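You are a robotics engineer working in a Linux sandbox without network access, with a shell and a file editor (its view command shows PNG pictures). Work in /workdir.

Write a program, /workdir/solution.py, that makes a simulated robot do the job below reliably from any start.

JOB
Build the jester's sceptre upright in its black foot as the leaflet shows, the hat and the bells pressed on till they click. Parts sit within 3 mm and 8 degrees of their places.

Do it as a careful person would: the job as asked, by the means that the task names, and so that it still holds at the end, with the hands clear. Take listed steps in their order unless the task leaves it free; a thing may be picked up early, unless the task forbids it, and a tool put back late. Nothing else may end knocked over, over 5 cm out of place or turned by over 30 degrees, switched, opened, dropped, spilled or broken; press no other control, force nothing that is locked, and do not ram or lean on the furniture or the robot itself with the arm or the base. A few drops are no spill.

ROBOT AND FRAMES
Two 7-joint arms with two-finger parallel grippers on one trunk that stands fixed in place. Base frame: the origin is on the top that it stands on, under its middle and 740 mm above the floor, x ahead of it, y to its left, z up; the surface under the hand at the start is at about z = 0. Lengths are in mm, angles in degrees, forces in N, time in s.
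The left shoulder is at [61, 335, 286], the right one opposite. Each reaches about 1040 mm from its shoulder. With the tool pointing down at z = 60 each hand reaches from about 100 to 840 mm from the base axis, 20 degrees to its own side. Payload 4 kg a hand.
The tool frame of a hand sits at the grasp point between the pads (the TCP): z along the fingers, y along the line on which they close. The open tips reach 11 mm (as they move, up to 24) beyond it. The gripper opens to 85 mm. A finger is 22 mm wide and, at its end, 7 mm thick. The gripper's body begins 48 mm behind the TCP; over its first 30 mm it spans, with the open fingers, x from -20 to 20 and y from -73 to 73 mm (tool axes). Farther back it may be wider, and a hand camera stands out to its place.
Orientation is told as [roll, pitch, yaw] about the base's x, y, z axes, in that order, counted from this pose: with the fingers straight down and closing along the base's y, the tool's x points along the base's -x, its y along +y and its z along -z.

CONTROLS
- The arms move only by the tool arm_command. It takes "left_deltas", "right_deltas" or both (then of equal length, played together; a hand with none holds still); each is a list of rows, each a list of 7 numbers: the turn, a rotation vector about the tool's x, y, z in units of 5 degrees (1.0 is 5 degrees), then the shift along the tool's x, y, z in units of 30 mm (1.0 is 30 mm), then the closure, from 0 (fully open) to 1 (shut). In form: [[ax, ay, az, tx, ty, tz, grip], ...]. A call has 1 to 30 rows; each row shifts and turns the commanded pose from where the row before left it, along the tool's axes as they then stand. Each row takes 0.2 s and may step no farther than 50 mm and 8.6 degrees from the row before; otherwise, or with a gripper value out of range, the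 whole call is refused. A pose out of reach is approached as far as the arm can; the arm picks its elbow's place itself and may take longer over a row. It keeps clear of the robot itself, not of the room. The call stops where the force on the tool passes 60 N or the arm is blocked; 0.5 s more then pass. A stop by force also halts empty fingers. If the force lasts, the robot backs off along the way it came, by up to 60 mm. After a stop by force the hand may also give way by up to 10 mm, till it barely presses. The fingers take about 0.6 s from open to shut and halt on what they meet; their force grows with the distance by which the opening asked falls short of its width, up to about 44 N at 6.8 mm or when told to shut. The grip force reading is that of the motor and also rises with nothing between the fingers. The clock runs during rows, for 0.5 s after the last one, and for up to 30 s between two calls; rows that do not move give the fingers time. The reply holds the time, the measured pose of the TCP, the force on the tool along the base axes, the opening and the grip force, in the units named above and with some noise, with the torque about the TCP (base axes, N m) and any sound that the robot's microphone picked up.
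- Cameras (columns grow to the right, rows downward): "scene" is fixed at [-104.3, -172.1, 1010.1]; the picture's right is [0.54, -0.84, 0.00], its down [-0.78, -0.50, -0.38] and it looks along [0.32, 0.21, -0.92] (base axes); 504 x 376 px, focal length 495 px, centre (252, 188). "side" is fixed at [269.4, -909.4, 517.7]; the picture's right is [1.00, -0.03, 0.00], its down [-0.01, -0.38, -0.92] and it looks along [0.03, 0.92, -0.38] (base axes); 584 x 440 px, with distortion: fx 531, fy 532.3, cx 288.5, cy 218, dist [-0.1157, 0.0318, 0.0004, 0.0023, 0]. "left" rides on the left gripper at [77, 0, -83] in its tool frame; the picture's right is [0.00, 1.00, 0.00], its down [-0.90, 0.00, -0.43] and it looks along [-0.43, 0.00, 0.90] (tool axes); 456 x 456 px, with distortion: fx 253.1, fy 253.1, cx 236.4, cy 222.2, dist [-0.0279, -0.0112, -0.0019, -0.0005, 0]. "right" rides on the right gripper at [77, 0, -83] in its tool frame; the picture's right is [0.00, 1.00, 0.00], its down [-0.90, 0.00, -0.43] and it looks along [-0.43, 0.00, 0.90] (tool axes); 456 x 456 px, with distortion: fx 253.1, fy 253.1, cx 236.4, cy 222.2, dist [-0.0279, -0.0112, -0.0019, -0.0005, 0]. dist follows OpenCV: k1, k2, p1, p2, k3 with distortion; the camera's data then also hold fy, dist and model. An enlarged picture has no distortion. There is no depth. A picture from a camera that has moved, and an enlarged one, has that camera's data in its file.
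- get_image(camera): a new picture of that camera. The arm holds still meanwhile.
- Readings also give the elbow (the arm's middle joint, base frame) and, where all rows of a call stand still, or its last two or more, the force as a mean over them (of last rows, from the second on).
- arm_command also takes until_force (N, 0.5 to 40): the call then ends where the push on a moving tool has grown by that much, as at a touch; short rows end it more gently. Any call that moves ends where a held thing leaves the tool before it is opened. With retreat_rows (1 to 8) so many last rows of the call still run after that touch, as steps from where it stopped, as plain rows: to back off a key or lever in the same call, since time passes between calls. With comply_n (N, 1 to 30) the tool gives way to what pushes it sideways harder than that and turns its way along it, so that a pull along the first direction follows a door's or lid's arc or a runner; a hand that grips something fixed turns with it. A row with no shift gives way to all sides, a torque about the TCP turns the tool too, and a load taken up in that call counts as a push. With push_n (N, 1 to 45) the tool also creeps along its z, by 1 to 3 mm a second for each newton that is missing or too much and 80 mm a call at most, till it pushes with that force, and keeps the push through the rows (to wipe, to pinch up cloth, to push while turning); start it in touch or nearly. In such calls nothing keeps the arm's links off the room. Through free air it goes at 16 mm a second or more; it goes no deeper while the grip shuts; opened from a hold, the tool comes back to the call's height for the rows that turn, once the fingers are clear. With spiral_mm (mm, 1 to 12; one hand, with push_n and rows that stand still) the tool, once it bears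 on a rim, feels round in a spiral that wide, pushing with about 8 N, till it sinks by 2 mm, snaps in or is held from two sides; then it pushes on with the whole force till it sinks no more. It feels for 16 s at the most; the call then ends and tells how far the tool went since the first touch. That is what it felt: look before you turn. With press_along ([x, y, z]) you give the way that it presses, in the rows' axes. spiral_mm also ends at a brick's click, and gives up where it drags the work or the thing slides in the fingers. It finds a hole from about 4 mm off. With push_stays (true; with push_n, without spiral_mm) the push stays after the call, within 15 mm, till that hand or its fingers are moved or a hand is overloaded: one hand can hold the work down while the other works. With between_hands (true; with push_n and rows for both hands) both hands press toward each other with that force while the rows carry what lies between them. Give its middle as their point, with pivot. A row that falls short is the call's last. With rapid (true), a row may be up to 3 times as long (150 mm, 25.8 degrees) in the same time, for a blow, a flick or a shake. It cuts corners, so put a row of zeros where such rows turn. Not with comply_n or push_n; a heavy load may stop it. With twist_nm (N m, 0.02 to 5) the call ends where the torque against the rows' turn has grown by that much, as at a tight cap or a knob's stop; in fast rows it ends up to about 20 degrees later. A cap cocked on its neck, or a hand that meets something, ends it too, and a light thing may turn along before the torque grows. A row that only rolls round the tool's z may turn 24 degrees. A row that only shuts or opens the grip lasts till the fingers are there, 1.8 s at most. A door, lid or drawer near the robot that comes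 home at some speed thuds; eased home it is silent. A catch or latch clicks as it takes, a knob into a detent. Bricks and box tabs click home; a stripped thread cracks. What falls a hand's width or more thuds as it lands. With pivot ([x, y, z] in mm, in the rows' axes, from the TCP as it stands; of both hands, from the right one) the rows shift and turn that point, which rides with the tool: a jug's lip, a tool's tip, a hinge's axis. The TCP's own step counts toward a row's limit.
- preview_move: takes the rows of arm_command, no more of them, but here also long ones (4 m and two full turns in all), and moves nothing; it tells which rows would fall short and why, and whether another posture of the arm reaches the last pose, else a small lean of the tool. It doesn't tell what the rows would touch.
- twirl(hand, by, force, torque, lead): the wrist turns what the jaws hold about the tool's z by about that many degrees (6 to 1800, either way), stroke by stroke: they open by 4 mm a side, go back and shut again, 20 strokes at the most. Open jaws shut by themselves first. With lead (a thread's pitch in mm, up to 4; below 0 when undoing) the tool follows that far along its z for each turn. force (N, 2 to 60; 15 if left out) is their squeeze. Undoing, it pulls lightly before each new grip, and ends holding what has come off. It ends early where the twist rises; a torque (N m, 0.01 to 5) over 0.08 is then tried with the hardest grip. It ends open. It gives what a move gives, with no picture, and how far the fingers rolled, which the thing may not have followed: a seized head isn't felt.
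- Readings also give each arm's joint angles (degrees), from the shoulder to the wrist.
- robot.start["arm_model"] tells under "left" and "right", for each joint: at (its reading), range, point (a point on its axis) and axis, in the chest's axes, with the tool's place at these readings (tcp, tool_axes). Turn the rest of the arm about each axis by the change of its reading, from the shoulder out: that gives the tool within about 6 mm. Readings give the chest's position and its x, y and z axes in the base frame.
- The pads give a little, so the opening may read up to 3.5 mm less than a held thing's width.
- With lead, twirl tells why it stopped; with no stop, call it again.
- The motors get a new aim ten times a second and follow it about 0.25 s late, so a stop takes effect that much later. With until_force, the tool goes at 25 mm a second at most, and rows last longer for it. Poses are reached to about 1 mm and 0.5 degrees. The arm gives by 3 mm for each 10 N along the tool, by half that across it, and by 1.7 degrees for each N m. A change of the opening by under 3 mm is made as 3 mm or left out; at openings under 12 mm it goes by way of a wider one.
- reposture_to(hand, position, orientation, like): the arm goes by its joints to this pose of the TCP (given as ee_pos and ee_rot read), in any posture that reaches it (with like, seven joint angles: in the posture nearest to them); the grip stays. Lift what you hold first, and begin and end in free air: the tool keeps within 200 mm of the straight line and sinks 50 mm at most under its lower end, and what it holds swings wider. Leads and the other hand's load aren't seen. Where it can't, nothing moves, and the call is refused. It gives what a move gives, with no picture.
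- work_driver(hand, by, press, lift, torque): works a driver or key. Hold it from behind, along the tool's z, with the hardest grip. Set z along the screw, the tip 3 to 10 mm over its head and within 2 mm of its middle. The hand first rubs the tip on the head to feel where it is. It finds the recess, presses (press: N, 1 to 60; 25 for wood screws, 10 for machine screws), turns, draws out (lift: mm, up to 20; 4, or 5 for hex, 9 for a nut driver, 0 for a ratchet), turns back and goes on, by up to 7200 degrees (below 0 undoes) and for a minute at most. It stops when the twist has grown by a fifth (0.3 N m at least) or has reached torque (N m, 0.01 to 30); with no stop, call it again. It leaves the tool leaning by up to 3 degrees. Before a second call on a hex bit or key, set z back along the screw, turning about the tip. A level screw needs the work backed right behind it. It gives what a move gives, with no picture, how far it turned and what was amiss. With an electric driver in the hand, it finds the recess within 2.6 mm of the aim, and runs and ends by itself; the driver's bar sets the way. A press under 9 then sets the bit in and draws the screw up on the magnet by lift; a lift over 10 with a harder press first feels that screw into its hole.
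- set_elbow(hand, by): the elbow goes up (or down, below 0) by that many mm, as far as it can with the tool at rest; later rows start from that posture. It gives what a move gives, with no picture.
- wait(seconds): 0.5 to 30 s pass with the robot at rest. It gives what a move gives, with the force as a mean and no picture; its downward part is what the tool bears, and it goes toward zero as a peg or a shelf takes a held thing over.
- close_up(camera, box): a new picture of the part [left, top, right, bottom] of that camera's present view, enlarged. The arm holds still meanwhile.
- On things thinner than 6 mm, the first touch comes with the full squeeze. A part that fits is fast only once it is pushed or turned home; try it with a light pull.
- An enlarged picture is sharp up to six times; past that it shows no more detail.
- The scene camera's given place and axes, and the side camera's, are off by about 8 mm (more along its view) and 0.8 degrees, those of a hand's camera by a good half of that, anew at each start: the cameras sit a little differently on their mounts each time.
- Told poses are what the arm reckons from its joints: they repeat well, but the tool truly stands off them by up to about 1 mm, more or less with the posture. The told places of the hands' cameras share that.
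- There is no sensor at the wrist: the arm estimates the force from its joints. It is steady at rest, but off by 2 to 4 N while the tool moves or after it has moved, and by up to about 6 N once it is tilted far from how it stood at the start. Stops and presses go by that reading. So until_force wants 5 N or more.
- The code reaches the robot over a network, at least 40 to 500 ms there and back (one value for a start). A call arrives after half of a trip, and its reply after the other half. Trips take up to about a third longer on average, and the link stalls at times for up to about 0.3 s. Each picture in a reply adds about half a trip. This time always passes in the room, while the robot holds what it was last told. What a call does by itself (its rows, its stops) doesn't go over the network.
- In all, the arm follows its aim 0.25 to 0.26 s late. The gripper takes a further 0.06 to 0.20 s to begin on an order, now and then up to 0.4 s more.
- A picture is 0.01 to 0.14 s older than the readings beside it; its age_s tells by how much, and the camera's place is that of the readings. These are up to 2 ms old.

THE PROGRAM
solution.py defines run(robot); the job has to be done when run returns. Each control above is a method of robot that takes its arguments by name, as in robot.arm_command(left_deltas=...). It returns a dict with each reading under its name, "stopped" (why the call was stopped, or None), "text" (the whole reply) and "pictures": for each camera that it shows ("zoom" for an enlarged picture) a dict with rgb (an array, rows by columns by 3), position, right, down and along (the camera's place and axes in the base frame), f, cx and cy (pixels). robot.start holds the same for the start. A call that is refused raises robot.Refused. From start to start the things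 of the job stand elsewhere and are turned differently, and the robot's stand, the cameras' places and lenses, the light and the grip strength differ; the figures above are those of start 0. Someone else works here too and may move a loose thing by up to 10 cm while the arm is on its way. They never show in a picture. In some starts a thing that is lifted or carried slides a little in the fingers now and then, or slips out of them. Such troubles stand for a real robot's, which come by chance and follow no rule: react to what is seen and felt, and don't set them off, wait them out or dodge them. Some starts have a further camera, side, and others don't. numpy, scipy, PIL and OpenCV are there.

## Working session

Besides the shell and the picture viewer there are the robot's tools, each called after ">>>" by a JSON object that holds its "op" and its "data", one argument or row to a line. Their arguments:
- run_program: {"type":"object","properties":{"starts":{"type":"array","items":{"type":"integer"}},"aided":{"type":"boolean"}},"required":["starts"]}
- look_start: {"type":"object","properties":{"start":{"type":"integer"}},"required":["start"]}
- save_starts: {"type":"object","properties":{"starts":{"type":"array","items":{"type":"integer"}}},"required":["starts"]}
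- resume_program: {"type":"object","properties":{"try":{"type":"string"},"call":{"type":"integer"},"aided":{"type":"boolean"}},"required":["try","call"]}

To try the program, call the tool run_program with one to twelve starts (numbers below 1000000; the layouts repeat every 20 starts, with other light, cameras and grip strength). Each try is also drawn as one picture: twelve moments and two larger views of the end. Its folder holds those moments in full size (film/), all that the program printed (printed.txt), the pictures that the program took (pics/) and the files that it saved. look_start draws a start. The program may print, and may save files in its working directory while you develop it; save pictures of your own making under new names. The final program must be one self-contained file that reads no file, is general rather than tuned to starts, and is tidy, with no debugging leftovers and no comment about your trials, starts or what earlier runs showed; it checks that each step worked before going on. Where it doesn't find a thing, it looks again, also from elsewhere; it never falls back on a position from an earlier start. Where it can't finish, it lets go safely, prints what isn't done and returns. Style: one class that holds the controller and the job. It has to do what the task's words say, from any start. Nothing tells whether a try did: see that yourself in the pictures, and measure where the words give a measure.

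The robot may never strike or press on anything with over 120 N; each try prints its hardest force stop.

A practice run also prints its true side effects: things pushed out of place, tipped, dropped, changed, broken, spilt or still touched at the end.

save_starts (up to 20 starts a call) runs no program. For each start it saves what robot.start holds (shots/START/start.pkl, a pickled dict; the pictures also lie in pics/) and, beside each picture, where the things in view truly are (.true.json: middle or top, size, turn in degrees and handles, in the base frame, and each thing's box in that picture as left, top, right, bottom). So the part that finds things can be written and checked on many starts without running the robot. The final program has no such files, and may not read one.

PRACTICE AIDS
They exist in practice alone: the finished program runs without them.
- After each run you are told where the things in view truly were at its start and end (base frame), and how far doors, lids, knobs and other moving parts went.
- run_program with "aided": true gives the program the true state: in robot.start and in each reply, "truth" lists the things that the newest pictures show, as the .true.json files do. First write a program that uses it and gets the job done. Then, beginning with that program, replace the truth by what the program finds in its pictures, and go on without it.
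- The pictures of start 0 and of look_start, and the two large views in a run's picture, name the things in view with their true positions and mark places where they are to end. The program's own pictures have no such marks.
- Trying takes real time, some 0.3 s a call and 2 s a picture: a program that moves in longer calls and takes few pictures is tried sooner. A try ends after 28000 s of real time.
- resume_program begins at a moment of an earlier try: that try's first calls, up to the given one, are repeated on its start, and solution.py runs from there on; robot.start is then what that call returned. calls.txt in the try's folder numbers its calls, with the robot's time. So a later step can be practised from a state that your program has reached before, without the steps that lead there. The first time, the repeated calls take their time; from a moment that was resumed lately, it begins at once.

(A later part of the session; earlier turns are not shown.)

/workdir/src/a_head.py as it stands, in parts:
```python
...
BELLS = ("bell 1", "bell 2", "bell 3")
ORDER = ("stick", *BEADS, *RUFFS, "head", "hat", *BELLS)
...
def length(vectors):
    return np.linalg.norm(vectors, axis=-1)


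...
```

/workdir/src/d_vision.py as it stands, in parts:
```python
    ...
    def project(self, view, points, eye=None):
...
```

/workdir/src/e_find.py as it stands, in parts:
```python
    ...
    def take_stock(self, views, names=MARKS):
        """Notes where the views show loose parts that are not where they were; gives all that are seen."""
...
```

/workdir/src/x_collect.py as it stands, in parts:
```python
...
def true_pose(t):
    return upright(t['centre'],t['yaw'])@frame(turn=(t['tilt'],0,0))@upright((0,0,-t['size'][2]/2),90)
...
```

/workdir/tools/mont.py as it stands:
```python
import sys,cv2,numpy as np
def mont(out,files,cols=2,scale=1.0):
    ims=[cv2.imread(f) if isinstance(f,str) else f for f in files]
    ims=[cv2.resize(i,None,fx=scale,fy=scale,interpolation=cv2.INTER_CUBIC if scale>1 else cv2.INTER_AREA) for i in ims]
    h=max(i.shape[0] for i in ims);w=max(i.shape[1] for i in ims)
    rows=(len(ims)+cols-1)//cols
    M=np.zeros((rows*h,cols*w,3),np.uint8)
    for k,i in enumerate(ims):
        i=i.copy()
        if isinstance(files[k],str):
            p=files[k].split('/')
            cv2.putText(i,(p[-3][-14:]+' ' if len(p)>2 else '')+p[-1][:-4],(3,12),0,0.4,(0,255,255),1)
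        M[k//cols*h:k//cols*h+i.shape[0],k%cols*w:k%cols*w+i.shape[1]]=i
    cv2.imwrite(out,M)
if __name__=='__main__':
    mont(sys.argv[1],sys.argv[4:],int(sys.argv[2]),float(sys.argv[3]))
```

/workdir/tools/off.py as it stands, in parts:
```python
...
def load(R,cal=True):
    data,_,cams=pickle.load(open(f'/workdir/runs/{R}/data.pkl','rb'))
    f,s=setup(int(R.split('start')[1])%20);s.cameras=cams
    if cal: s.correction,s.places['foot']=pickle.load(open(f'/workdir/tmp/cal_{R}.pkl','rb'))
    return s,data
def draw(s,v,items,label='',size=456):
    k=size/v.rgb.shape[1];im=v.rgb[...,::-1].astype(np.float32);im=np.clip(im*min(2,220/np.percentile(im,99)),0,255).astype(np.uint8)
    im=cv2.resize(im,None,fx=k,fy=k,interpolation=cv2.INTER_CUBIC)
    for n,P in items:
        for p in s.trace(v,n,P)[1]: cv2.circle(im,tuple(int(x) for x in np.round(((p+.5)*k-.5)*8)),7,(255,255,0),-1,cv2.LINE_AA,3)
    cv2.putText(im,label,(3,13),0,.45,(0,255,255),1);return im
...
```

```bash
cd /workdir && cat src/e_find.py src/x_collect.py
```

```text
    # ---- Finding the parts by their colours ----

    @staticmethod
    def colours(view):
        """A mask for each colour, with the board's wood as the measure of cast and brightness."""
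        if view.colours is None:
            red, green, blue = cv2.split(np.log(cv2.GaussianBlur(view.rgb.astype(np.float32), (0, 0), 0.8) + 6))
            tint = red - green + 1j * (blue - green)
            wood = np.abs(tint - WOOD) < 0.14
            if wood.mean() > 0.05:
                tint += WOOD - np.median(tint[wood].real) - 1j * np.median(tint[wood].imag)
            light = blue - np.median(blue[wood] if wood.any() else blue)
            hue, strength = np.angle(tint, deg=True), np.abs(tint)
            view.colours = {name: (np.abs(wrap(hue - angle)) < tolerance) & (strength > least)
                            for name, (angle, tolerance, least) in HUES.items()}
            view.colours.update(wood=np.abs(tint - WOOD) < 0.17, white=(strength < 0.19) & (light > 0.2),
                                black=(strength < 0.2) & (light < 0.2))
        return view.colours

    def unclaimed(self, view, name):
        """The picture's colour masks without what other known parts cover."""
        free = np.ones(view.rgb.shape[:2], np.uint8)
        for other in self.places.keys() - {name, "foot", "stand"}:
            balls = self.balls(other, self.places[other])
            depths = np.maximum(apply(inverse(self.eye(view)), balls[:, :3])[:, 2], 50)
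            for pixel, radius in zip(self.project(view, balls[:, :3]), (balls[:, 3] + 2) * view.focal[0] / depths):
                cv2.circle(free, (int(pixel[0]), int(pixel[1])), int(radius), 0, -1)
        return {colour: free * mask for colour, mask in self.colours(view).items()}

    def likeness(self, view, masks, marks, pose, shifts=np.zeros((1, 3))):
        """How well a part's colour marks agree with the picture, for each shift of its pose."""
        score = 0
        for colour, weight, points in marks:
            pixels = self.project(view, apply(pose, points) + shifts[:, None])
            score = score + weight * ndimage.map_coordinates(masks[colour], pixels.T[::-1], order=0).mean(0)
        return score

    def ground(self, middle, half, step=3.0):
        """A grid of points on the board and on the table round it."""
        x, y = np.meshgrid(*(np.arange(at - far, at + far, step) for at, far in zip(middle, half)))
        points = np.c_[x.ravel(), y.ravel(), np.full(x.size, BOARD_TOP)]
        if self.board is None:
            return points
        points[:, 2] *= np.all(np.abs(points - self.board)[:, :2] < BOARD_HALF + 4, 1)
        return points[points[:, 0] < self.board[0] + BOARD_HALF[0] + 45]

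    def locate(self, name, views, ground):
        """Where on this ground the views show the part; None if they don't."""
        best, highest, marks = None, 0.95, MARKS[name]
        for view in views:
            masks = self.unclaimed(view, name)
            spots = ground[self.in_sight(view, ground + marks[0][2].mean(0))]
            spots = spots[self.likeness(view, masks, marks[:1], resting_poses(name)[0][0], spots) > 0.3 * marks[0][1]]
            for poses in resting_poses(name) if len(spots) else ():
                scores = np.array([self.likeness(view, masks, marks, pose, spots) for pose in poses])
                for _ in range(3):
                    turn, index = np.unravel_index(scores.argmax(), scores.shape)
                    score, near = scores[turn, index], length(spots - spots[index]) < 25
                    if score < (0.75 if name == "foot" else 0.45):
                        break
                    middle = spots[near & (scores[turn] > score - 0.05)].mean(0)
                    pose, found = self.align_turned(
                        name, moved(poses[turn], middle), (0, 9, -9, 18, -18) if name in RUFFS else [0],
                        [view], (4, 4, 0, 0, 0, 6 * (name in ("hat", *RUFFS))), 5)
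                    if score + found > highest:
                        best, highest = pose, score + found
                    scores[:, near] = 0
        return best

    def take_stock(self, views, names=MARKS):
        """Notes where the views show loose parts that are not where they were; gives all that are seen."""
        seen = set()
        for name in (name for name in names if name != "foot" and name not in self.built):
            if name in self.places and any(
                    self.likeness(view, self.unclaimed(view, name), MARKS[name], self.places[name]) > 0.6
                    for view in views):
                seen.add(name)
            elif (pose := self.locate(name, views, self.ground(self.board, BOARD_HALF + 60))) is not None:
                seen.add(name)
                self.places[name] = pose
                if name == "stick":
                    self.places["stand"] = upright((*pose[:2, 3], BOARD_TOP))
        return seen

    def find_foot(self, hand):
        """Looks over the table ahead for the foot, on whose board everything lies."""
        for x, y in product((280, 400), (-60, -220, 120)):
            point = np.array([x, y, BOARD_TOP])
            self.look_at(hand, point, 410 * UP, 170)
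            views = [self.picture(hand)]
            foot = self.locate("foot", views, self.ground(point, (260, 330), 5))
            if foot is not None:
                self.places["foot"] = foot
                self.board = apply(foot, (45, 0, -BOARD_TOP))
                return
        raise RuntimeError("the foot is nowhere to be seen")

    def survey(self, hand, wanted):
        """Looks over the board, from one place after another, until these parts have been seen."""
        missing = set(wanted)
        for x, y in ((0, -140), (0, 140), (60, 0), (-90, -200), (-90, 200), (-120, 0), (60, -220), (60, 220)):
            point = self.board + (x, y, BOARD_TOP)
            try:
                self.look_at(hand, point, 390 * UP, 170)
            except RuntimeError:
                continue
            missing -= self.take_stock([self.close_up(hand, point, 200)], MARKS if self.calibrated else wanted)
            if not missing:
                return
        raise RuntimeError(f"not found: {', '.join(sorted(missing))}")

    def face_turn(self, view, pose):
        """By how much the head in this pose must be turned for its mask to lie where the picture shows it."""
        around, up = np.meshgrid(np.arange(-180, 180, 2), np.arange(2, 34, 2))
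        level, rise, _ = np.moveaxis(heading(up), -1, 0)[..., None]
        normals = level * heading(around + 180) + rise * UP
        points = apply(pose, 21.8 * normals + 19 * UP)
        facing = ((normals @ pose[:3, :3].T) * unit(self.eye(view)[:3, 3] - points)).sum(-1) > 0.1
        purple = ndimage.map_coordinates(self.colours(view)["purple"], self.project(view, points).T[::-1], order=0).T
        votes = (purple - 0.4) * facing * self.in_sight(view, points)
        (_, brow), (corner, top), (cheek, _) = MASK
        mask = (up < np.interp(abs(around), (0, corner), (brow, top))) & (abs(around) < np.interp(up, (0, top), (cheek, corner)))
        return wrap(2 * np.argmax([(np.roll(mask, step, 1) * votes).sum() for step in range(180)]))

    def examine(self, hand, name, like=None):
        """Measures a loose part from above and gives that view; None if it is no longer there."""
        pose, part = self.places[name], SHAPES[name]
        point = apply(pose, STICK_LENGTH * UP if name == "stick" else part.middle)
        self.look_at(hand, point, {"stick": 135, "hat": 230}.get(name, 185) * UP, 55 if name == "hat" else 30, like)
        self.take_stock([self.picture(hand)])
        if length((self.places[name] - pose)[:3, 3]) > 25:
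            return None
        view = self.picture_of(hand, name, self.places[name])
        pose = self.places[name]
        if name == "hat":
            pose = self.locate(name, [view], self.ground(pose[:3, 3], (25, 25), 2))
            if pose is None:
                return None
        rise, lean = (5, 1) if name in RUFFS else (0.7, 2) if name in ("stick", "hat") else (0.7, 0)
        play = (4, 4, rise, lean, lean, 6 * (name in ("hat", *RUFFS)))
        pose, score = self.align_turned(name, pose, (0, 9, -9, 18, -18) if name in RUFFS else [0], [view], play, 6)
        if name == "head":
            pose, score = self.align_turned(name, pose, [self.face_turn(view, pose)], [view], (1, 1, 0.5, 1, 1, 3), 1)
        if score < 0.45:
            return None
        self.places[name] = pose
        return view

import pickle, time
def log(*a):
    with open('log.txt','a') as f: print(*a,file=f)
NAMES={'striped stick':'stick','large lilac ruff':'lilac ruff','small pink ruff':'pink ruff','jester head':'head','jester hat':'hat','iron foot':'foot',**{b:b for b in BEADS}}
def true_pose(t):
    return upright(t['centre'],t['yaw'])@frame(turn=(t['tilt'],0,0))@upright((0,0,-t['size'][2]/2),90)
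class Spy:
    def __init__(s,r): s.r=r;s.start=r.start;s.Refused=r.Refused;s.truth={};s.bells=[];s.see(r.start);s.n=0
    def see(s,rep):
        bells=[]
        for t in rep.get('truth',[]):
            if t['name'] in NAMES: s.truth[NAMES[t['name']]]=t
            if t['name']=='gold bell': bells.append(t)
        free=list(BELLS)
        D=lambda t,b: length(np.array(t['centre'])-s.truth[b]['centre']) if b in s.truth else 50
        for t in sorted(bells,key=lambda t:min(D(t,b) for b in BELLS)):
            b=min(free,key=lambda b:D(t,b));free.remove(b);s.truth[b]=t
    def __getattr__(s,k):
        def call(**a):
            rep=getattr(s.r,k)(**a);s.see(rep);s.n+=1
            for l in rep['text'].split('\n'):
                if k not in('close_up','get_image') and not l.startswith(('left_','right_','chest','time_s','every row')) and k!='set_elbow' and 'joints allow' not in l and 'as much as was asked' not in l: log('   !',s.n,k,l[:250])
            return rep
        return call
def brief(x):
    if isinstance(x,np.ndarray) and x.shape==(4,4): return f"({x[0,3]:.1f},{x[1,3]:.1f},{x[2,3]:.1f} y{yaw_of(x):.1f} t{tilt_of(x):.1f})"
    if isinstance(x,(float,np.floating)): return f"{x:.1f}"
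    return str(x)[:40] if isinstance(x,(str,int,list,set,tuple)) else ''
class Dev(SceptreBuilder):
    data=None;stage=''
    def view(s,c,p):
        v=super().view(c,p)
        if s.data is not None:
            v.id=len(s.data);s.data.append((s.stage,s.held and s.held.name,SimpleNamespace(**vars(v)),dict(s.robot.truth),dict(s.places),dict(s.correction),s.held and s.held.grasp))
        return v
    quiet=0
    def locate(s,n,views,g):
        s.quiet+=1;r=super().locate(n,views,g);s.quiet-=1
        if r is not None: log('    locate',n,views[0].id,brief(r),s.err(n,r))
        return r
    def err(s,n,P):
        n={'tip':'stick','handle':'stick','tenon':'stick'}.get(n,n)
        if n not in s.robot.truth: return ''
        T=min((true_pose(s.robot.truth[b]) for b in (BELLS if n in BELLS else [n]) if b in s.robot.truth),key=lambda T:length((T-P)[:3,3]))
        return f"err {(P-T)[:3,3].round(1)} y{wrap(yaw_of(P)-yaw_of(T),45 if n in RUFFS else 1e-3 if n in BEADS+BELLS else 360):.0f} T{tilt_of(T):.0f}"
    def align_turned(s,n,P,turns,views,*a):
        s.quiet+=1;r=super().align_turned(n,P,turns,views,*a);s.quiet-=1
        if not s.quiet: log('    fit',n,views[-1].id,brief(r[0]),f"{r[1]:.2f}",s.err(n,r[0]))
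        return r
    def align(s,n,P,views,*a):
        r=super().align(n,P,views,*a)
        if not s.quiet: log('    fit',n,views[-1].id,brief(r[0]),f"{r[1]:.2f}",s.err(n,r[0]))
        return r
def traced(k):
    def f(s,*a):
        s.stage=k;log('' if k=='add' else ' ',k,f"#{s.robot.n}",*map(brief,a),*([a[1].hand,round(a[1].cost),round(a[1].turn),s.to_polar(a[1].hand,a[1].grip).round()] if k=='grip' else [brief(s.tool(s.held.hand)@s.held.grasp),s.gap(s.held.hand)] if k=='let_go' else []))
        try: r=getattr(SceptreBuilder,k)(s,*a)
        except Exception as e:
            if k in('add','get_ready','put_back'): log('FAIL',k,f"#{s.robot.n}",e)
            raise
        return r
    return f
for k in 'add get_ready park survey calibrate examine grip measure_sceptre lower let_go inspect turn_back press put_back'.split(): setattr(Dev,k,traced(k))
def run(robot):
    s=Dev(Spy(robot));t=time.time();s.data=[]
    try: s.build()
    finally:
        pickle.dump((s.data,None,s.cameras),open('data.pkl','wb'));log('real',round(time.time()-t),'cpu',round(time.process_time()))
```

```bash
cd /workdir && cat src/f_job.py
```

```text
    # ---- Choosing how to hold a part ----

    def grips(self, name, pose):
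        """Tool poses that take the part where it rests, each with a cost."""
        part = SHAPES[name]
        reach, middle = finger_reach(part.width), apply(pose, part.middle)
        if name == "stick":
            return [(upright(apply(pose, 172 * UP), yaw) @ DOWN, 0) for yaw in yaw_of(pose) + np.arange(0, 360, 90)]
        if name == "hat" and tilt_of(pose) > 45:
            side = np.sign(pose[2, 0])
            return [(pose @ frame(8 * UP, (0, side * (90 - slant), 0)) @ upright((reach - 6) * UP, yaw) @ DOWN,
                     abs(slant - 10) / 2) for slant in (-23, -10, 0, 10, 20) for yaw in (0, 180)]
        step = 180 if name == "hat" else 45 if name in RUFFS else 15
        lowest = pose[2, 3] + {"head": 9, "hat": 3}.get(name, 1.2 if name in RUFFS else 1.8)
        grips = []
        for yaw in yaw_of(pose) + 90 + np.arange(0, 360, step):
            for lean in (0, 8, -8, 16, -16, 24, -24):
                aside = np.clip(-lean / 3.5, -6, 6) * (name != "hat")
                cosine, sine, _ = heading(abs(lean))
                tips = (middle[2] - lowest - (10 - abs(aside)) * sine) / cosine
                grips.append((upright(middle, yaw) @ frame(turn=(0, lean, 0)) @ frame((aside, 0, reach - tips)) @ DOWN,
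                              2.5 * abs(lean)))
        return grips

    def seat(self, name):
        """Where the part belongs."""
        if name == "stick":
            return upright(apply(self.places["foot"], SOCKET_FLOOR * UP), yaw_of(self.places["foot"]))
        if name in BELLS:
            peg = PEGS[sum(bell in self.built for bell in BELLS)]
            return upright(apply(self.places["hat"], peg))
        return upright(apply(self.places["stick"], SEATS[name] * UP), yaw_of(self.places["foot"]))

    def opening(self, name):
        return 30.0 if name == "stick" else SHAPES[name].width + 11.0

    def plan(self, name):
        """The easiest hand, grip and turn on the sceptre for a part."""
        pose, seat, gap = self.places[name], self.seat(name), self.opening(name)
        free_turn = name in BEADS + BELLS or tilt_of(pose) > 45
        best = None
        for hand in HANDS:
            balls = self.obstacles(hand, [name])
            grips = [(grip, cost + 4 * max(9 - room, 0)) for grip, cost in self.grips(name, pose)
                     if (room := self.hand_room(grip, gap, balls)) > 0.5
                     and self.hand_room(grip @ frame(-50 * UP), gap, balls) > 3]
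            if not grips:
                continue
            costs = [cost for _, cost in grips] + self.strain(hand, [grip for grip, _ in grips])
            balls = self.obstacles(hand, [name, "stick", "head", "hat", *BEADS, *RUFFS])
            options = []
            for index in np.argsort(costs)[:24 if name in ("head", "hat") else 4]:
                grip = grips[index][0]
                first = -yaw_of(inverse(pose) @ grip @ DOWN)
                for turn in wrap(first + np.arange(0, 360, 15)) if free_turn else range(0, 360, 45 if name in RUFFS else 360):
                    goal = seat @ upright(yaw=turn) @ inverse(pose) @ grip
                    room = self.hand_room(goal, gap, balls)
                    if room > 3:
                        cost = costs[index] + 3 * max(18 - room, 0) + abs(turn) / 15 * (name == "hat")
                        options.append((cost, grip, turn, moved(goal, 50 * UP)))
            if not options:
                continue
            costs = [option[0] for option in options] + self.strain(hand, [option[3] for option in options])
            costs += [length(turn_of(goal @ inverse(grip))) / 40 for _, grip, _, goal in options]
            costs += 6 * (hand != self.at_work) + 15 * (hand not in self.calibrated)
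            costs += max(length(pose[:3, 3] - self.stand(hand)) - 520, 0) / 8
            if best is None or costs.min() < best.cost:
                _, grip, turn, goal = options[np.argmin(costs)]
                best = SimpleNamespace(cost=costs.min(), hand=hand, grip=grip, turn=turn, goal=goal)
        if best is None or best.cost > 200:
            raise RuntimeError(f"no hand can take the {name} where it is")
        return best


    # ---- Taking a part ----

    def take(self, name):
        """Finds the part, also if it has been moved meanwhile, grips it and lifts it."""
        for _ in range(5):
            plan = self.plan(name)
            hand, before = plan.hand, self.places[name]
            if hand not in self.calibrated:
                self.calibrate(hand)
            self.set_jaws(hand, self.opening(name))
            above = self.examine(hand, name, plan.grip)
            if above is None:
                if self.places[name] is before:
                    self.survey(hand, [name])
                continue
            plan = self.plan(name)
            if plan.hand != hand:
                continue
            self.travel(hand, plan.grip @ frame((-70 if name == "stick" else -55) * UP))
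            pose = self.places[name]
            close = self.picture_of(hand, name, pose)
            seen, score = self.align(name, pose, [close], (1.5, 1.5, 0, 0, 0, 0), 3)
            if score > 0.35 and length((seen - pose)[:3, 3]) < 2.5:
                self.grip(name, plan)
                return
        raise RuntimeError(f"the {name} cannot be made out")

    def grip(self, name, plan):
        hand, start = plan.hand, self.aim[plan.hand]
        if not self.slide(hand, plan.grip, 5, until_force=8):
            self.slide(hand, start)
            raise RuntimeError(f"the fingers touched something beside the {name}")
        self.settle(hand, plan.grip)
        self.set_jaws(hand, 0)
        if abs(self.gap(hand) - SHAPES[name].width) > 3.5:
            self.set_jaws(hand, self.opening(name))
            self.slide(hand, start)
            raise RuntimeError(f"the fingers missed the {name}")
        self.held = SimpleNamespace(name=name, hand=hand, turn=plan.turn, origin=self.places[name],
                                    grasp=inverse(self.tool(hand)) @ self.places[name])
        self.slide(hand, moved(self.aim[hand], 60 * UP), 7)

    def measure_grasp(self):
        """Checks that the part is still in the fingers and measures anew how it sits there."""
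        held = self.held
        if self.gap(held.hand) < 0.6 * SHAPES[held.name].width:
            raise RuntimeError(f"the {held.name} slipped out of the fingers")
        name = "handle" if held.name == "stick" else held.name
        view = self.picture_of(held.hand, name, self.tool(held.hand) @ held.grasp, 8)
        keyed = name in ("head", "hat", *RUFFS)
        pose, score = self.align_turned(name, view.tool @ held.grasp, (0, 7, -7, 15, -15) if keyed else [0], [view],
                                        (2, 0.7, 2.5, 3, 3, 6 * keyed), 6, view.tool[:3, :3])
        if score < 0.4:
            raise RuntimeError(f"the {held.name} sits askew in the fingers")
        if held.name == "stick":
            pose, _ = self.align_turned("tenon", pose, (0, 12, -12, 24, -24), [view], (0.3, 0.3, 0, 0, 0, 6), 0)
        held.grasp = inverse(view.tool) @ pose

    # ---- Putting it on ----

    def measure_sceptre(self, hand, name, like):
        """Measures from above the socket, the stick's tip or the hat, whichever takes this part."""
        base = "foot" if name == "stick" else "hat" if name in BELLS else "stick"
        seen, away, span, play = {"foot": ("foot", 290, 55, (3, 3, 0, 0, 0, 2)), "stick": ("tip", 150, 20, (4, 4, 0, 0, 0, 0)),
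                                  "hat": ("hat", 205, 50, (3, 3, 1, 1, 1, 4))}[base]
        pose = self.places[base]
        for aside in np.array([(0, 0, 0), (30, 0, 20), (-15, -25, 20)]):
            self.look_at(hand, apply(pose, SHAPES[seen].middle), away * UP + aside, span, like)
            found, score = self.align(seen, pose, [self.picture_of(hand, seen, pose, 8)], play, 7)
            if score > 0.35:
                if base == "stick":
                    root = self.seat("stick")
                    found = root @ frame(turn=swing_to(apply(inverse(root) @ found, SHAPES["tip"].middle)))
                self.places[base] = found
                return
        raise RuntimeError(f"the {base} is not where it was")

    def mount(self, name):
        """Carries the held part over its place, sets it on and lets go."""
        held = self.held
        self.measure_grasp()
        goal = self.seat(name) @ upright(yaw=held.turn) @ inverse(held.grasp)
        self.measure_sceptre(held.hand, name, goal if tilt_of(goal @ DOWN) < 45 else None)
        if name == "stick":
            mouth, lowest, enough = FOOT_HEIGHT - SOCKET_FLOOR, -1.5, 4
        elif name in BELLS:
            mouth, lowest, enough = PEG_LENGTH, 0, PEG_LENGTH - 2.3
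        else:
            mouth = STICK_LENGTH - SEATS[name]
            lowest = 3 if name == "hat" else max(mouth - held.grasp[2, 3] - 45, 0.3)
            enough = lowest + 4
        self.clicked = False
        self.lower(self.seat(name) @ upright(yaw=held.turn), mouth, lowest, enough)
        self.let_go(self.seat(name) @ upright(yaw=held.turn), mouth - lowest)
        self.built.append(name)

    def lower(self, seat, mouth, lowest, enough):
        """Lowers the held part toward a seat and feels round for the way in where it is blocked.

        The heights are over the seat: of the first contact, of the move's end and of a part that is on.
        """
        held, hand = self.held, self.held.hand

        def tool_at(height, aside=(0, 0, 0)):
            return moved(seat @ frame(height * UP), aside) @ inverse(held.grasp)

        self.travel(hand, tool_at(mouth + 20))
        self.measure_grasp()
        self.slide(hand, tool_at(mouth + 7), 5)
        self.measure_grasp()
        height, ahead = mouth, yaw_of(self.aim[hand] @ DOWN)
        for aside in (np.zeros(3), *1.3 * heading(ahead + np.array([0, 180, 90, 270])),
                      *2.4 * heading(ahead + np.arange(0, 360, 45))):
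            self.slide(hand, tool_at(height + 3.5, aside), 5)
            self.settle(hand, tool_at(height + 3.5, aside))
            self.slide(hand, tool_at(lowest, aside), np.clip(mouth / 12, 1.2, 3), until_force=6)
            self.measure_grasp()
            height = (inverse(seat) @ self.tool(hand) @ held.grasp)[2, 3]
            if height < enough or self.clicked:
                return
            self.slide(hand, moved(self.aim[hand], 3.5 * UP), 5)
        self.slide(hand, tool_at(mouth + 25), 5)
        raise RuntimeError(f"the {held.name} does not go on")

    def let_go(self, pose, depth):
        """Opens the fingers on a part that now rests in this pose, and draws them clear of it."""
        name, hand = self.held.name, self.held.hand
        self.set_jaws(hand, self.opening(name))
        self.held, self.places[name] = None, pose
        if tilt_of(self.aim[hand] @ DOWN) > 45:
            self.slide(hand, self.aim[hand] @ frame(-55 * UP), 10)
        else:
            self.slide(hand, moved(self.aim[hand], (depth + (60 if name == "hat" else 35)) * UP), 10)

    def inspect(self, name):
        """Checks by sight that a part sits at its height on the sceptre; gives how far it is turned off."""
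        hand, pose = self.at_work or next(iter(self.calibrated)), self.places[name]
        keyed = name in ("head", "hat", *RUFFS)
        top = apply(self.places["stick"], STICK_LENGTH * UP)
        for away in [None] * (name not in ("head", "hat")) + [(0, 0, 205), (70, 0, 190), (0, -70, 190)]:
            if away:
                self.look_at(hand, top, np.array(away), 50)
            view = self.picture_of(hand, name, pose)
            turns = (0, 8, -8, 16, -16) if keyed else [0]
            if name == "head":
                turns = [self.face_turn(view, self.align(name, pose, [view], (2, 2, 0, 0, 0, 0), 4)[0])]
            found, score = self.align_turned(name, pose, turns, [view], (1, 1, 1.5, 1, 1, 6 * keyed), 4)
            if score > 0.4 and length((found - pose)[:3, 3]) < 4.5:
                self.places[name] = found
                return keyed * wrap(yaw_of(found) - yaw_of(self.places["foot"]), 45 if name in RUFFS else 360)
        self.built.remove(name)
        del self.places[name]
        raise RuntimeError(f"the {name} did not stay on")

    def turn_back(self, name, angle):
        """Grips a part on the stick once more and turns it back by this angle."""
        hand, pose = self.at_work, self.places[name]
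        self.set_jaws(hand, self.opening(name))
        grips, costs = zip(*self.grips(name, pose @ upright(yaw=-angle / 2)))
        costs = costs + length(turn_of(np.array(grips) @ inverse(self.aim[hand]))) / 10
        midway = self.easiest(hand, grips, costs, 3, self.built)
        first, last = (turned(midway, side * angle / 2 * pose[:3, 2], pose[:3, 3]) for side in (1, -1))
        depth = STICK_LENGTH - SEATS[name]
        self.travel(hand, moved(first, (depth + (60 if name == "hat" else 25)) * UP))
        start = self.aim[hand]
        if self.slide(hand, first, 5, until_force=8):
            self.settle(hand, first)
            self.set_jaws(hand, 0)
            self.slide(hand, moved(first, UP))
            self.slide(hand, moved(last, UP))
            self.set_jaws(hand, self.opening(name))
            self.places[name] = pose @ upright(yaw=-angle)
        self.slide(hand, moved(self.aim[hand], (start - self.aim[hand])[2, 3] * UP), 10)

    def press(self, name):
        """Presses on the hat's band or on a bell with the fingertips, harder and harder, until it clicks."""
        hand, pose = self.at_work, self.places[name]
        gap, top, step = (22, 18, 180) if name == "hat" else (0, 15.4, 15)
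        self.set_jaws(hand, gap)
        point = apply(pose, (top + finger_reach(gap) + 45) * UP) if name == "hat" else pose[:3, 3] + (top + finger_reach(gap) + 45) * UP
        poses = np.array([upright(point, yaw_of(pose) + 90 + yaw) @ DOWN for yaw in range(0, 360, step)])
        above = self.easiest(hand, poses, length(turn_of(poses @ inverse(self.aim[hand]))) / 10, 3)
        start = moved(above, -40 * UP)
        self.travel(hand, above)
        self.slide(hand, start, 5, until_force=8)
        self.settle(hand, start)
        idle = self.force(hand)
        self.slide(hand, moved(start, -10 * UP), 1.5, until_force=5)
        while not self.clicked and (self.force(hand) - idle)[2] < HARDEST_PRESS:
            drift = apply(self.tool(hand), 24 * UP) - apply(start, 24 * UP)
            if drift[2] < -11 or not self.play(hand, [moved(self.aim[hand], (-drift[0], -drift[1], -2))]):
                break
        self.slide(hand, moved(self.aim[hand], 60 * UP), 10)

    # ---- The job ----

    def add(self, name):
        """Does one step of the leaflet, or what is left of it."""
        if name not in self.built:
            if name not in self.places:
                self.survey(self.at_work or "right", [name])
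            self.take(name)
            self.mount(name)
        for _ in range(7):
            angle = self.inspect(name)
            if abs(angle) < 2.5 or self.clicked:
                break
            self.turn_back(name, np.clip(angle, -70, 70))
        if abs(angle) > 7:
            raise RuntimeError(f"the {name} is turned off by {angle:.0f} degrees")
        if name in ("hat", *BELLS) and not self.clicked:
            self.press(name)
            self.inspect(name)
            if not self.clicked:
                raise RuntimeError(f"the {name} did not click")
        self.finished.append(name)

    def put_back(self):
        """Empties the hand: a part that it still holds goes back to where it was taken."""
        held = self.held
        if held is None:
            return
        self.note(self.robot.wait(seconds=1))
        if self.gap(held.hand) < 0.6 * SHAPES[held.name].width:
            self.held = None
            del self.places[held.name]
            return
        self.clicked = False
        try:
            self.lower(held.origin, 20, -1, 4)
        except RuntimeError:
            self.slide(held.hand, moved(self.aim[held.hand], -60 * UP), 3, until_force=6)
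        self.let_go(held.origin, 25)

    def persist(self, step, *arguments):
        """Does a step, beginning anew with empty hands where it goes wrong."""
        for attempt in range(1, ATTEMPTS + 1):
            try:
                return step(*arguments)
            except (RuntimeError, self.robot.Refused) as trouble:
                print(f"Trouble: {trouble}")
                self.put_back()
                if attempt == ATTEMPTS:
                    raise

    def get_ready(self):
        for hand in HANDS:
            self.park(hand)
        self.find_foot("right")
        self.survey("right", ["stick"])
        self.calibrate("right")
        del self.places["stick"]
        self.survey("right", ORDER)

    def build(self):
        try:
            self.persist(self.get_ready)
            for name in ORDER:
                self.persist(self.add, name)
            print("The sceptre is built.")
        except (RuntimeError, self.robot.Refused):
            print("Not done:", ", ".join(name for name in ORDER if name not in self.finished))
        if self.at_work:
            try:
                self.park(self.at_work)
            except (RuntimeError, self.robot.Refused) as trouble:
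                print(f"Trouble: {trouble}")


def run(robot):
    SceptreBuilder(robot).build()
```

```bash
cd /workdir && cat tmp/f.py && cat tools/off.py && cat tmp/v.py && ls runs | tail -20
```

```text
exec(open('tools/off.py').read())
for R in RUNS+['010_start4']:
    s,data=load(R,R in RUNS);W=[d for d in data if d[0]=='wide'];o=[];t0=time.time()
    for d in (W[0],W[2],W[6]):
        v=d[2];t=d[3];F=s.places['foot'];s.built=list(ORDER[:ORDER.index(d[1])]);s.places={'foot':F,**{n:true_pose(t[n]) for n in s.built}};v.colours=None
        if d is W[0]:
            P=s.locate('foot',[v],s.ground(F[:3,3],(260,330),5));o.append('foot '+('-' if P is None else f"{length((P-F)[:2,3]):.0f}"))
        s.take_stock([v]);o.append('|')
        for n in ORDER[len(s.built):]:
            T=true_pose(t[n]);vis=s.in_sight(v,apply(T,SHAPES[n].middle)[None],8)[0]
            if n in s.places:
                P=s.places[n];e=min(length((P-true_pose(t[b]))[:3,3]) for b in(BELLS if n in BELLS else[n]))
                o.append(f"{n[:2]}{e:.0f}"+(f"/{length(turn_of(P@inverse(T))):.0f}" if n=='hat' else '')+'!'*int(e>5))
            if vis and not any(b in s.places and length((s.places[b]-T)[:3,3])<15 for b in(BELLS if n in BELLS else[n])):o.append(n.upper()+'?')
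        if R not in RUNS:break
    print(R[-7:],*o,round(time.time()-t0))
import os
exec(''.join(open(f'/workdir/src/{n}.py').read() for n in 'a_head b_shapes c_motion d_vision e_find f_job x_collect'.split() if os.path.exists(f'/workdir/src/{n}.py')));exec(open('/workdir/tools/fake.py').read())
import sys;sys.path.insert(0,'/workdir/tools')
from mont import mont
np.set_printoptions(suppress=True,precision=2,linewidth=200)
RUNS=['009_start0']+[f'010_start{i}' for i in(1,2,3)]+[f'011_start{i}' for i in(5,7,9,11,12,13)]
def load(R,cal=True):
    data,_,cams=pickle.load(open(f'/workdir/runs/{R}/data.pkl','rb'))
    f,s=setup(int(R.split('start')[1])%20);s.cameras=cams
    if cal: s.correction,s.places['foot']=pickle.load(open(f'/workdir/tmp/cal_{R}.pkl','rb'))
    return s,data
def draw(s,v,items,label='',size=456):
    k=size/v.rgb.shape[1];im=v.rgb[...,::-1].astype(np.float32);im=np.clip(im*min(2,220/np.percentile(im,99)),0,255).astype(np.uint8)
    im=cv2.resize(im,None,fx=k,fy=k,interpolation=cv2.INTER_CUBIC)
    for n,P in items:
        for p in s.trace(v,n,P)[1]: cv2.circle(im,tuple(int(x) for x in np.round(((p+.5)*k-.5)*8)),7,(255,255,0),-1,cv2.LINE_AA,3)
    cv2.putText(im,label,(3,13),0,.45,(0,255,255),1);return im
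def profile(items,rs,zs):
    """edge evidence for level circles over (z, r); items: (builder, view, pose)"""
    E=np.zeros((len(zs),len(rs)));a=np.arange(0,360,4.)
    for s,v,P in items:
        S=s.slopes(v)
        for i,z in enumerate(zs):
            pts=rs[:,None,None]*heading(a)+z*UP
            px=s.project(v,apply(P,pts));t=unit(s.project(v,apply(P,pts+.1*heading(a+90)))-px)
            xx,yy,xy=np.moveaxis(cv2.remap(S,np.float32(px),None,cv2.INTER_LINEAR),2,0)
            ac=t[...,1]**2*xx+t[...,0]**2*yy-2*t[...,0]*t[...,1]*xy
            E[i]+=np.sqrt(np.sqrt(np.maximum(ac-2*(xx+yy-ac),0))).mean(1)
    return E/len(items)
def peaks(E,rs,zs,n=10):
    m=(E==ndimage.maximum_filter(E,(9,5)));i,j=np.nonzero(m);o=np.argsort(-E[i,j])[:n]
    return [(f'z{zs[i[k]]:.1f} r{rs[j[k]]:.2f} {E[i[k],j[k]]:.2f}') for k in o]
import pickle,sys,cv2,numpy as np
sys.path.insert(0,'tools')
from mont import mont
import os
data,_,cams=pickle.load(open('runs/'+os.environ.get('R','009_start0')+'/data.pkl','rb'))
if len(sys.argv)<4: print([(i,d[0],d[1]) for i,d in enumerate(data)])
idx=[int(a) for a in sys.argv[3:]]
ims=[]
for i in idx:
    im=cv2.resize(data[i][2].rgb[...,::-1].copy(),(456,456));cv2.putText(im,f"{i} {data[i][0]} {data[i][1]}",(3,14),0,.5,(0,255,255),1);ims.append(im)
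if ims: mont('tmp/a.png',ims,int(sys.argv[1]),float(sys.argv[2]))
002_start0
003_start6
004_start0
005_start6
006_start6
007_start6
008_start6
009_start0
010_start1
010_start2
010_start3
010_start4
011_start10
011_start11
011_start12
011_start13
011_start14
011_start5
011_start7
011_start9
```

View /workdir/start0/pics/000_scene.png

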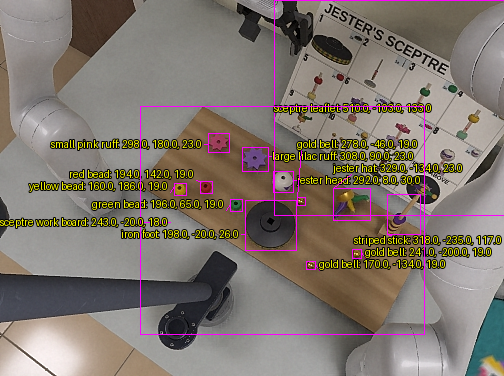

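```bash
cd /workdir && export OMP_NUM_THREADS=1 OPENBLAS_NUM_THREADS=1 && cat > tmp/g.py <<'E'
exec(open('tools/off.py').read())
ims=[]
for R in ['010_start1','011_start7','011_start13']:
    s,data=load(R);W=[d for d in data if d[0]=='wide']
    for d in (W[0],W[2],W[6]):
        v=d[2];t=d[3];F=s.places['foot'];s.built=list(ORDER[:ORDER.index(d[1])]);s.places={'foot':F,**{n:true_pose(t[n]) for n in s.built}};v.colours=None
        s.take_stock([v])
        bad=[b for b in BELLS if b in s.places and min(length((s.places[b]-true_pose(t[c]))[:3,3]) for c in BELLS)>6]
        if bad or 'hat' not in s.places:
            print(R,d[1],[(b,s.places[b][:3,3]) for b in bad],'hat' in s.places)
            im=draw(s,v,[(b,s.places[b]) for b in bad],R+d[1])
            for b in bad:
                p=s.project(v,s.places[b][:3,3]);cv2.circle(im,(int(p[0]),int(p[1])),14,(0,0,255),1)
            ims.append(im)
mont('tmp/a.png',ims,3,1)
E
python3 tmp/g.py
```

```text
010_start1 yellow bead [('bell 1', array([286.56, -19.17,  11.  ])), ('bell 2', array([307.23, -21.  ,  11.  ]))] False
010_start1 head [] False
011_start7 yellow bead [('bell 1', array([ 330.13, -120.34,   11.  ])), ('bell 2', array([ 342.96, -137.23,   11.  ])), ('bell 3', array([207.65,  27.47,  11.  ]))] False
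011_start7 head [] False
011_start13 yellow bead [] False
011_start13 head [('bell 2', array([ 335.49, -186.33,   11.  ]))] False
```

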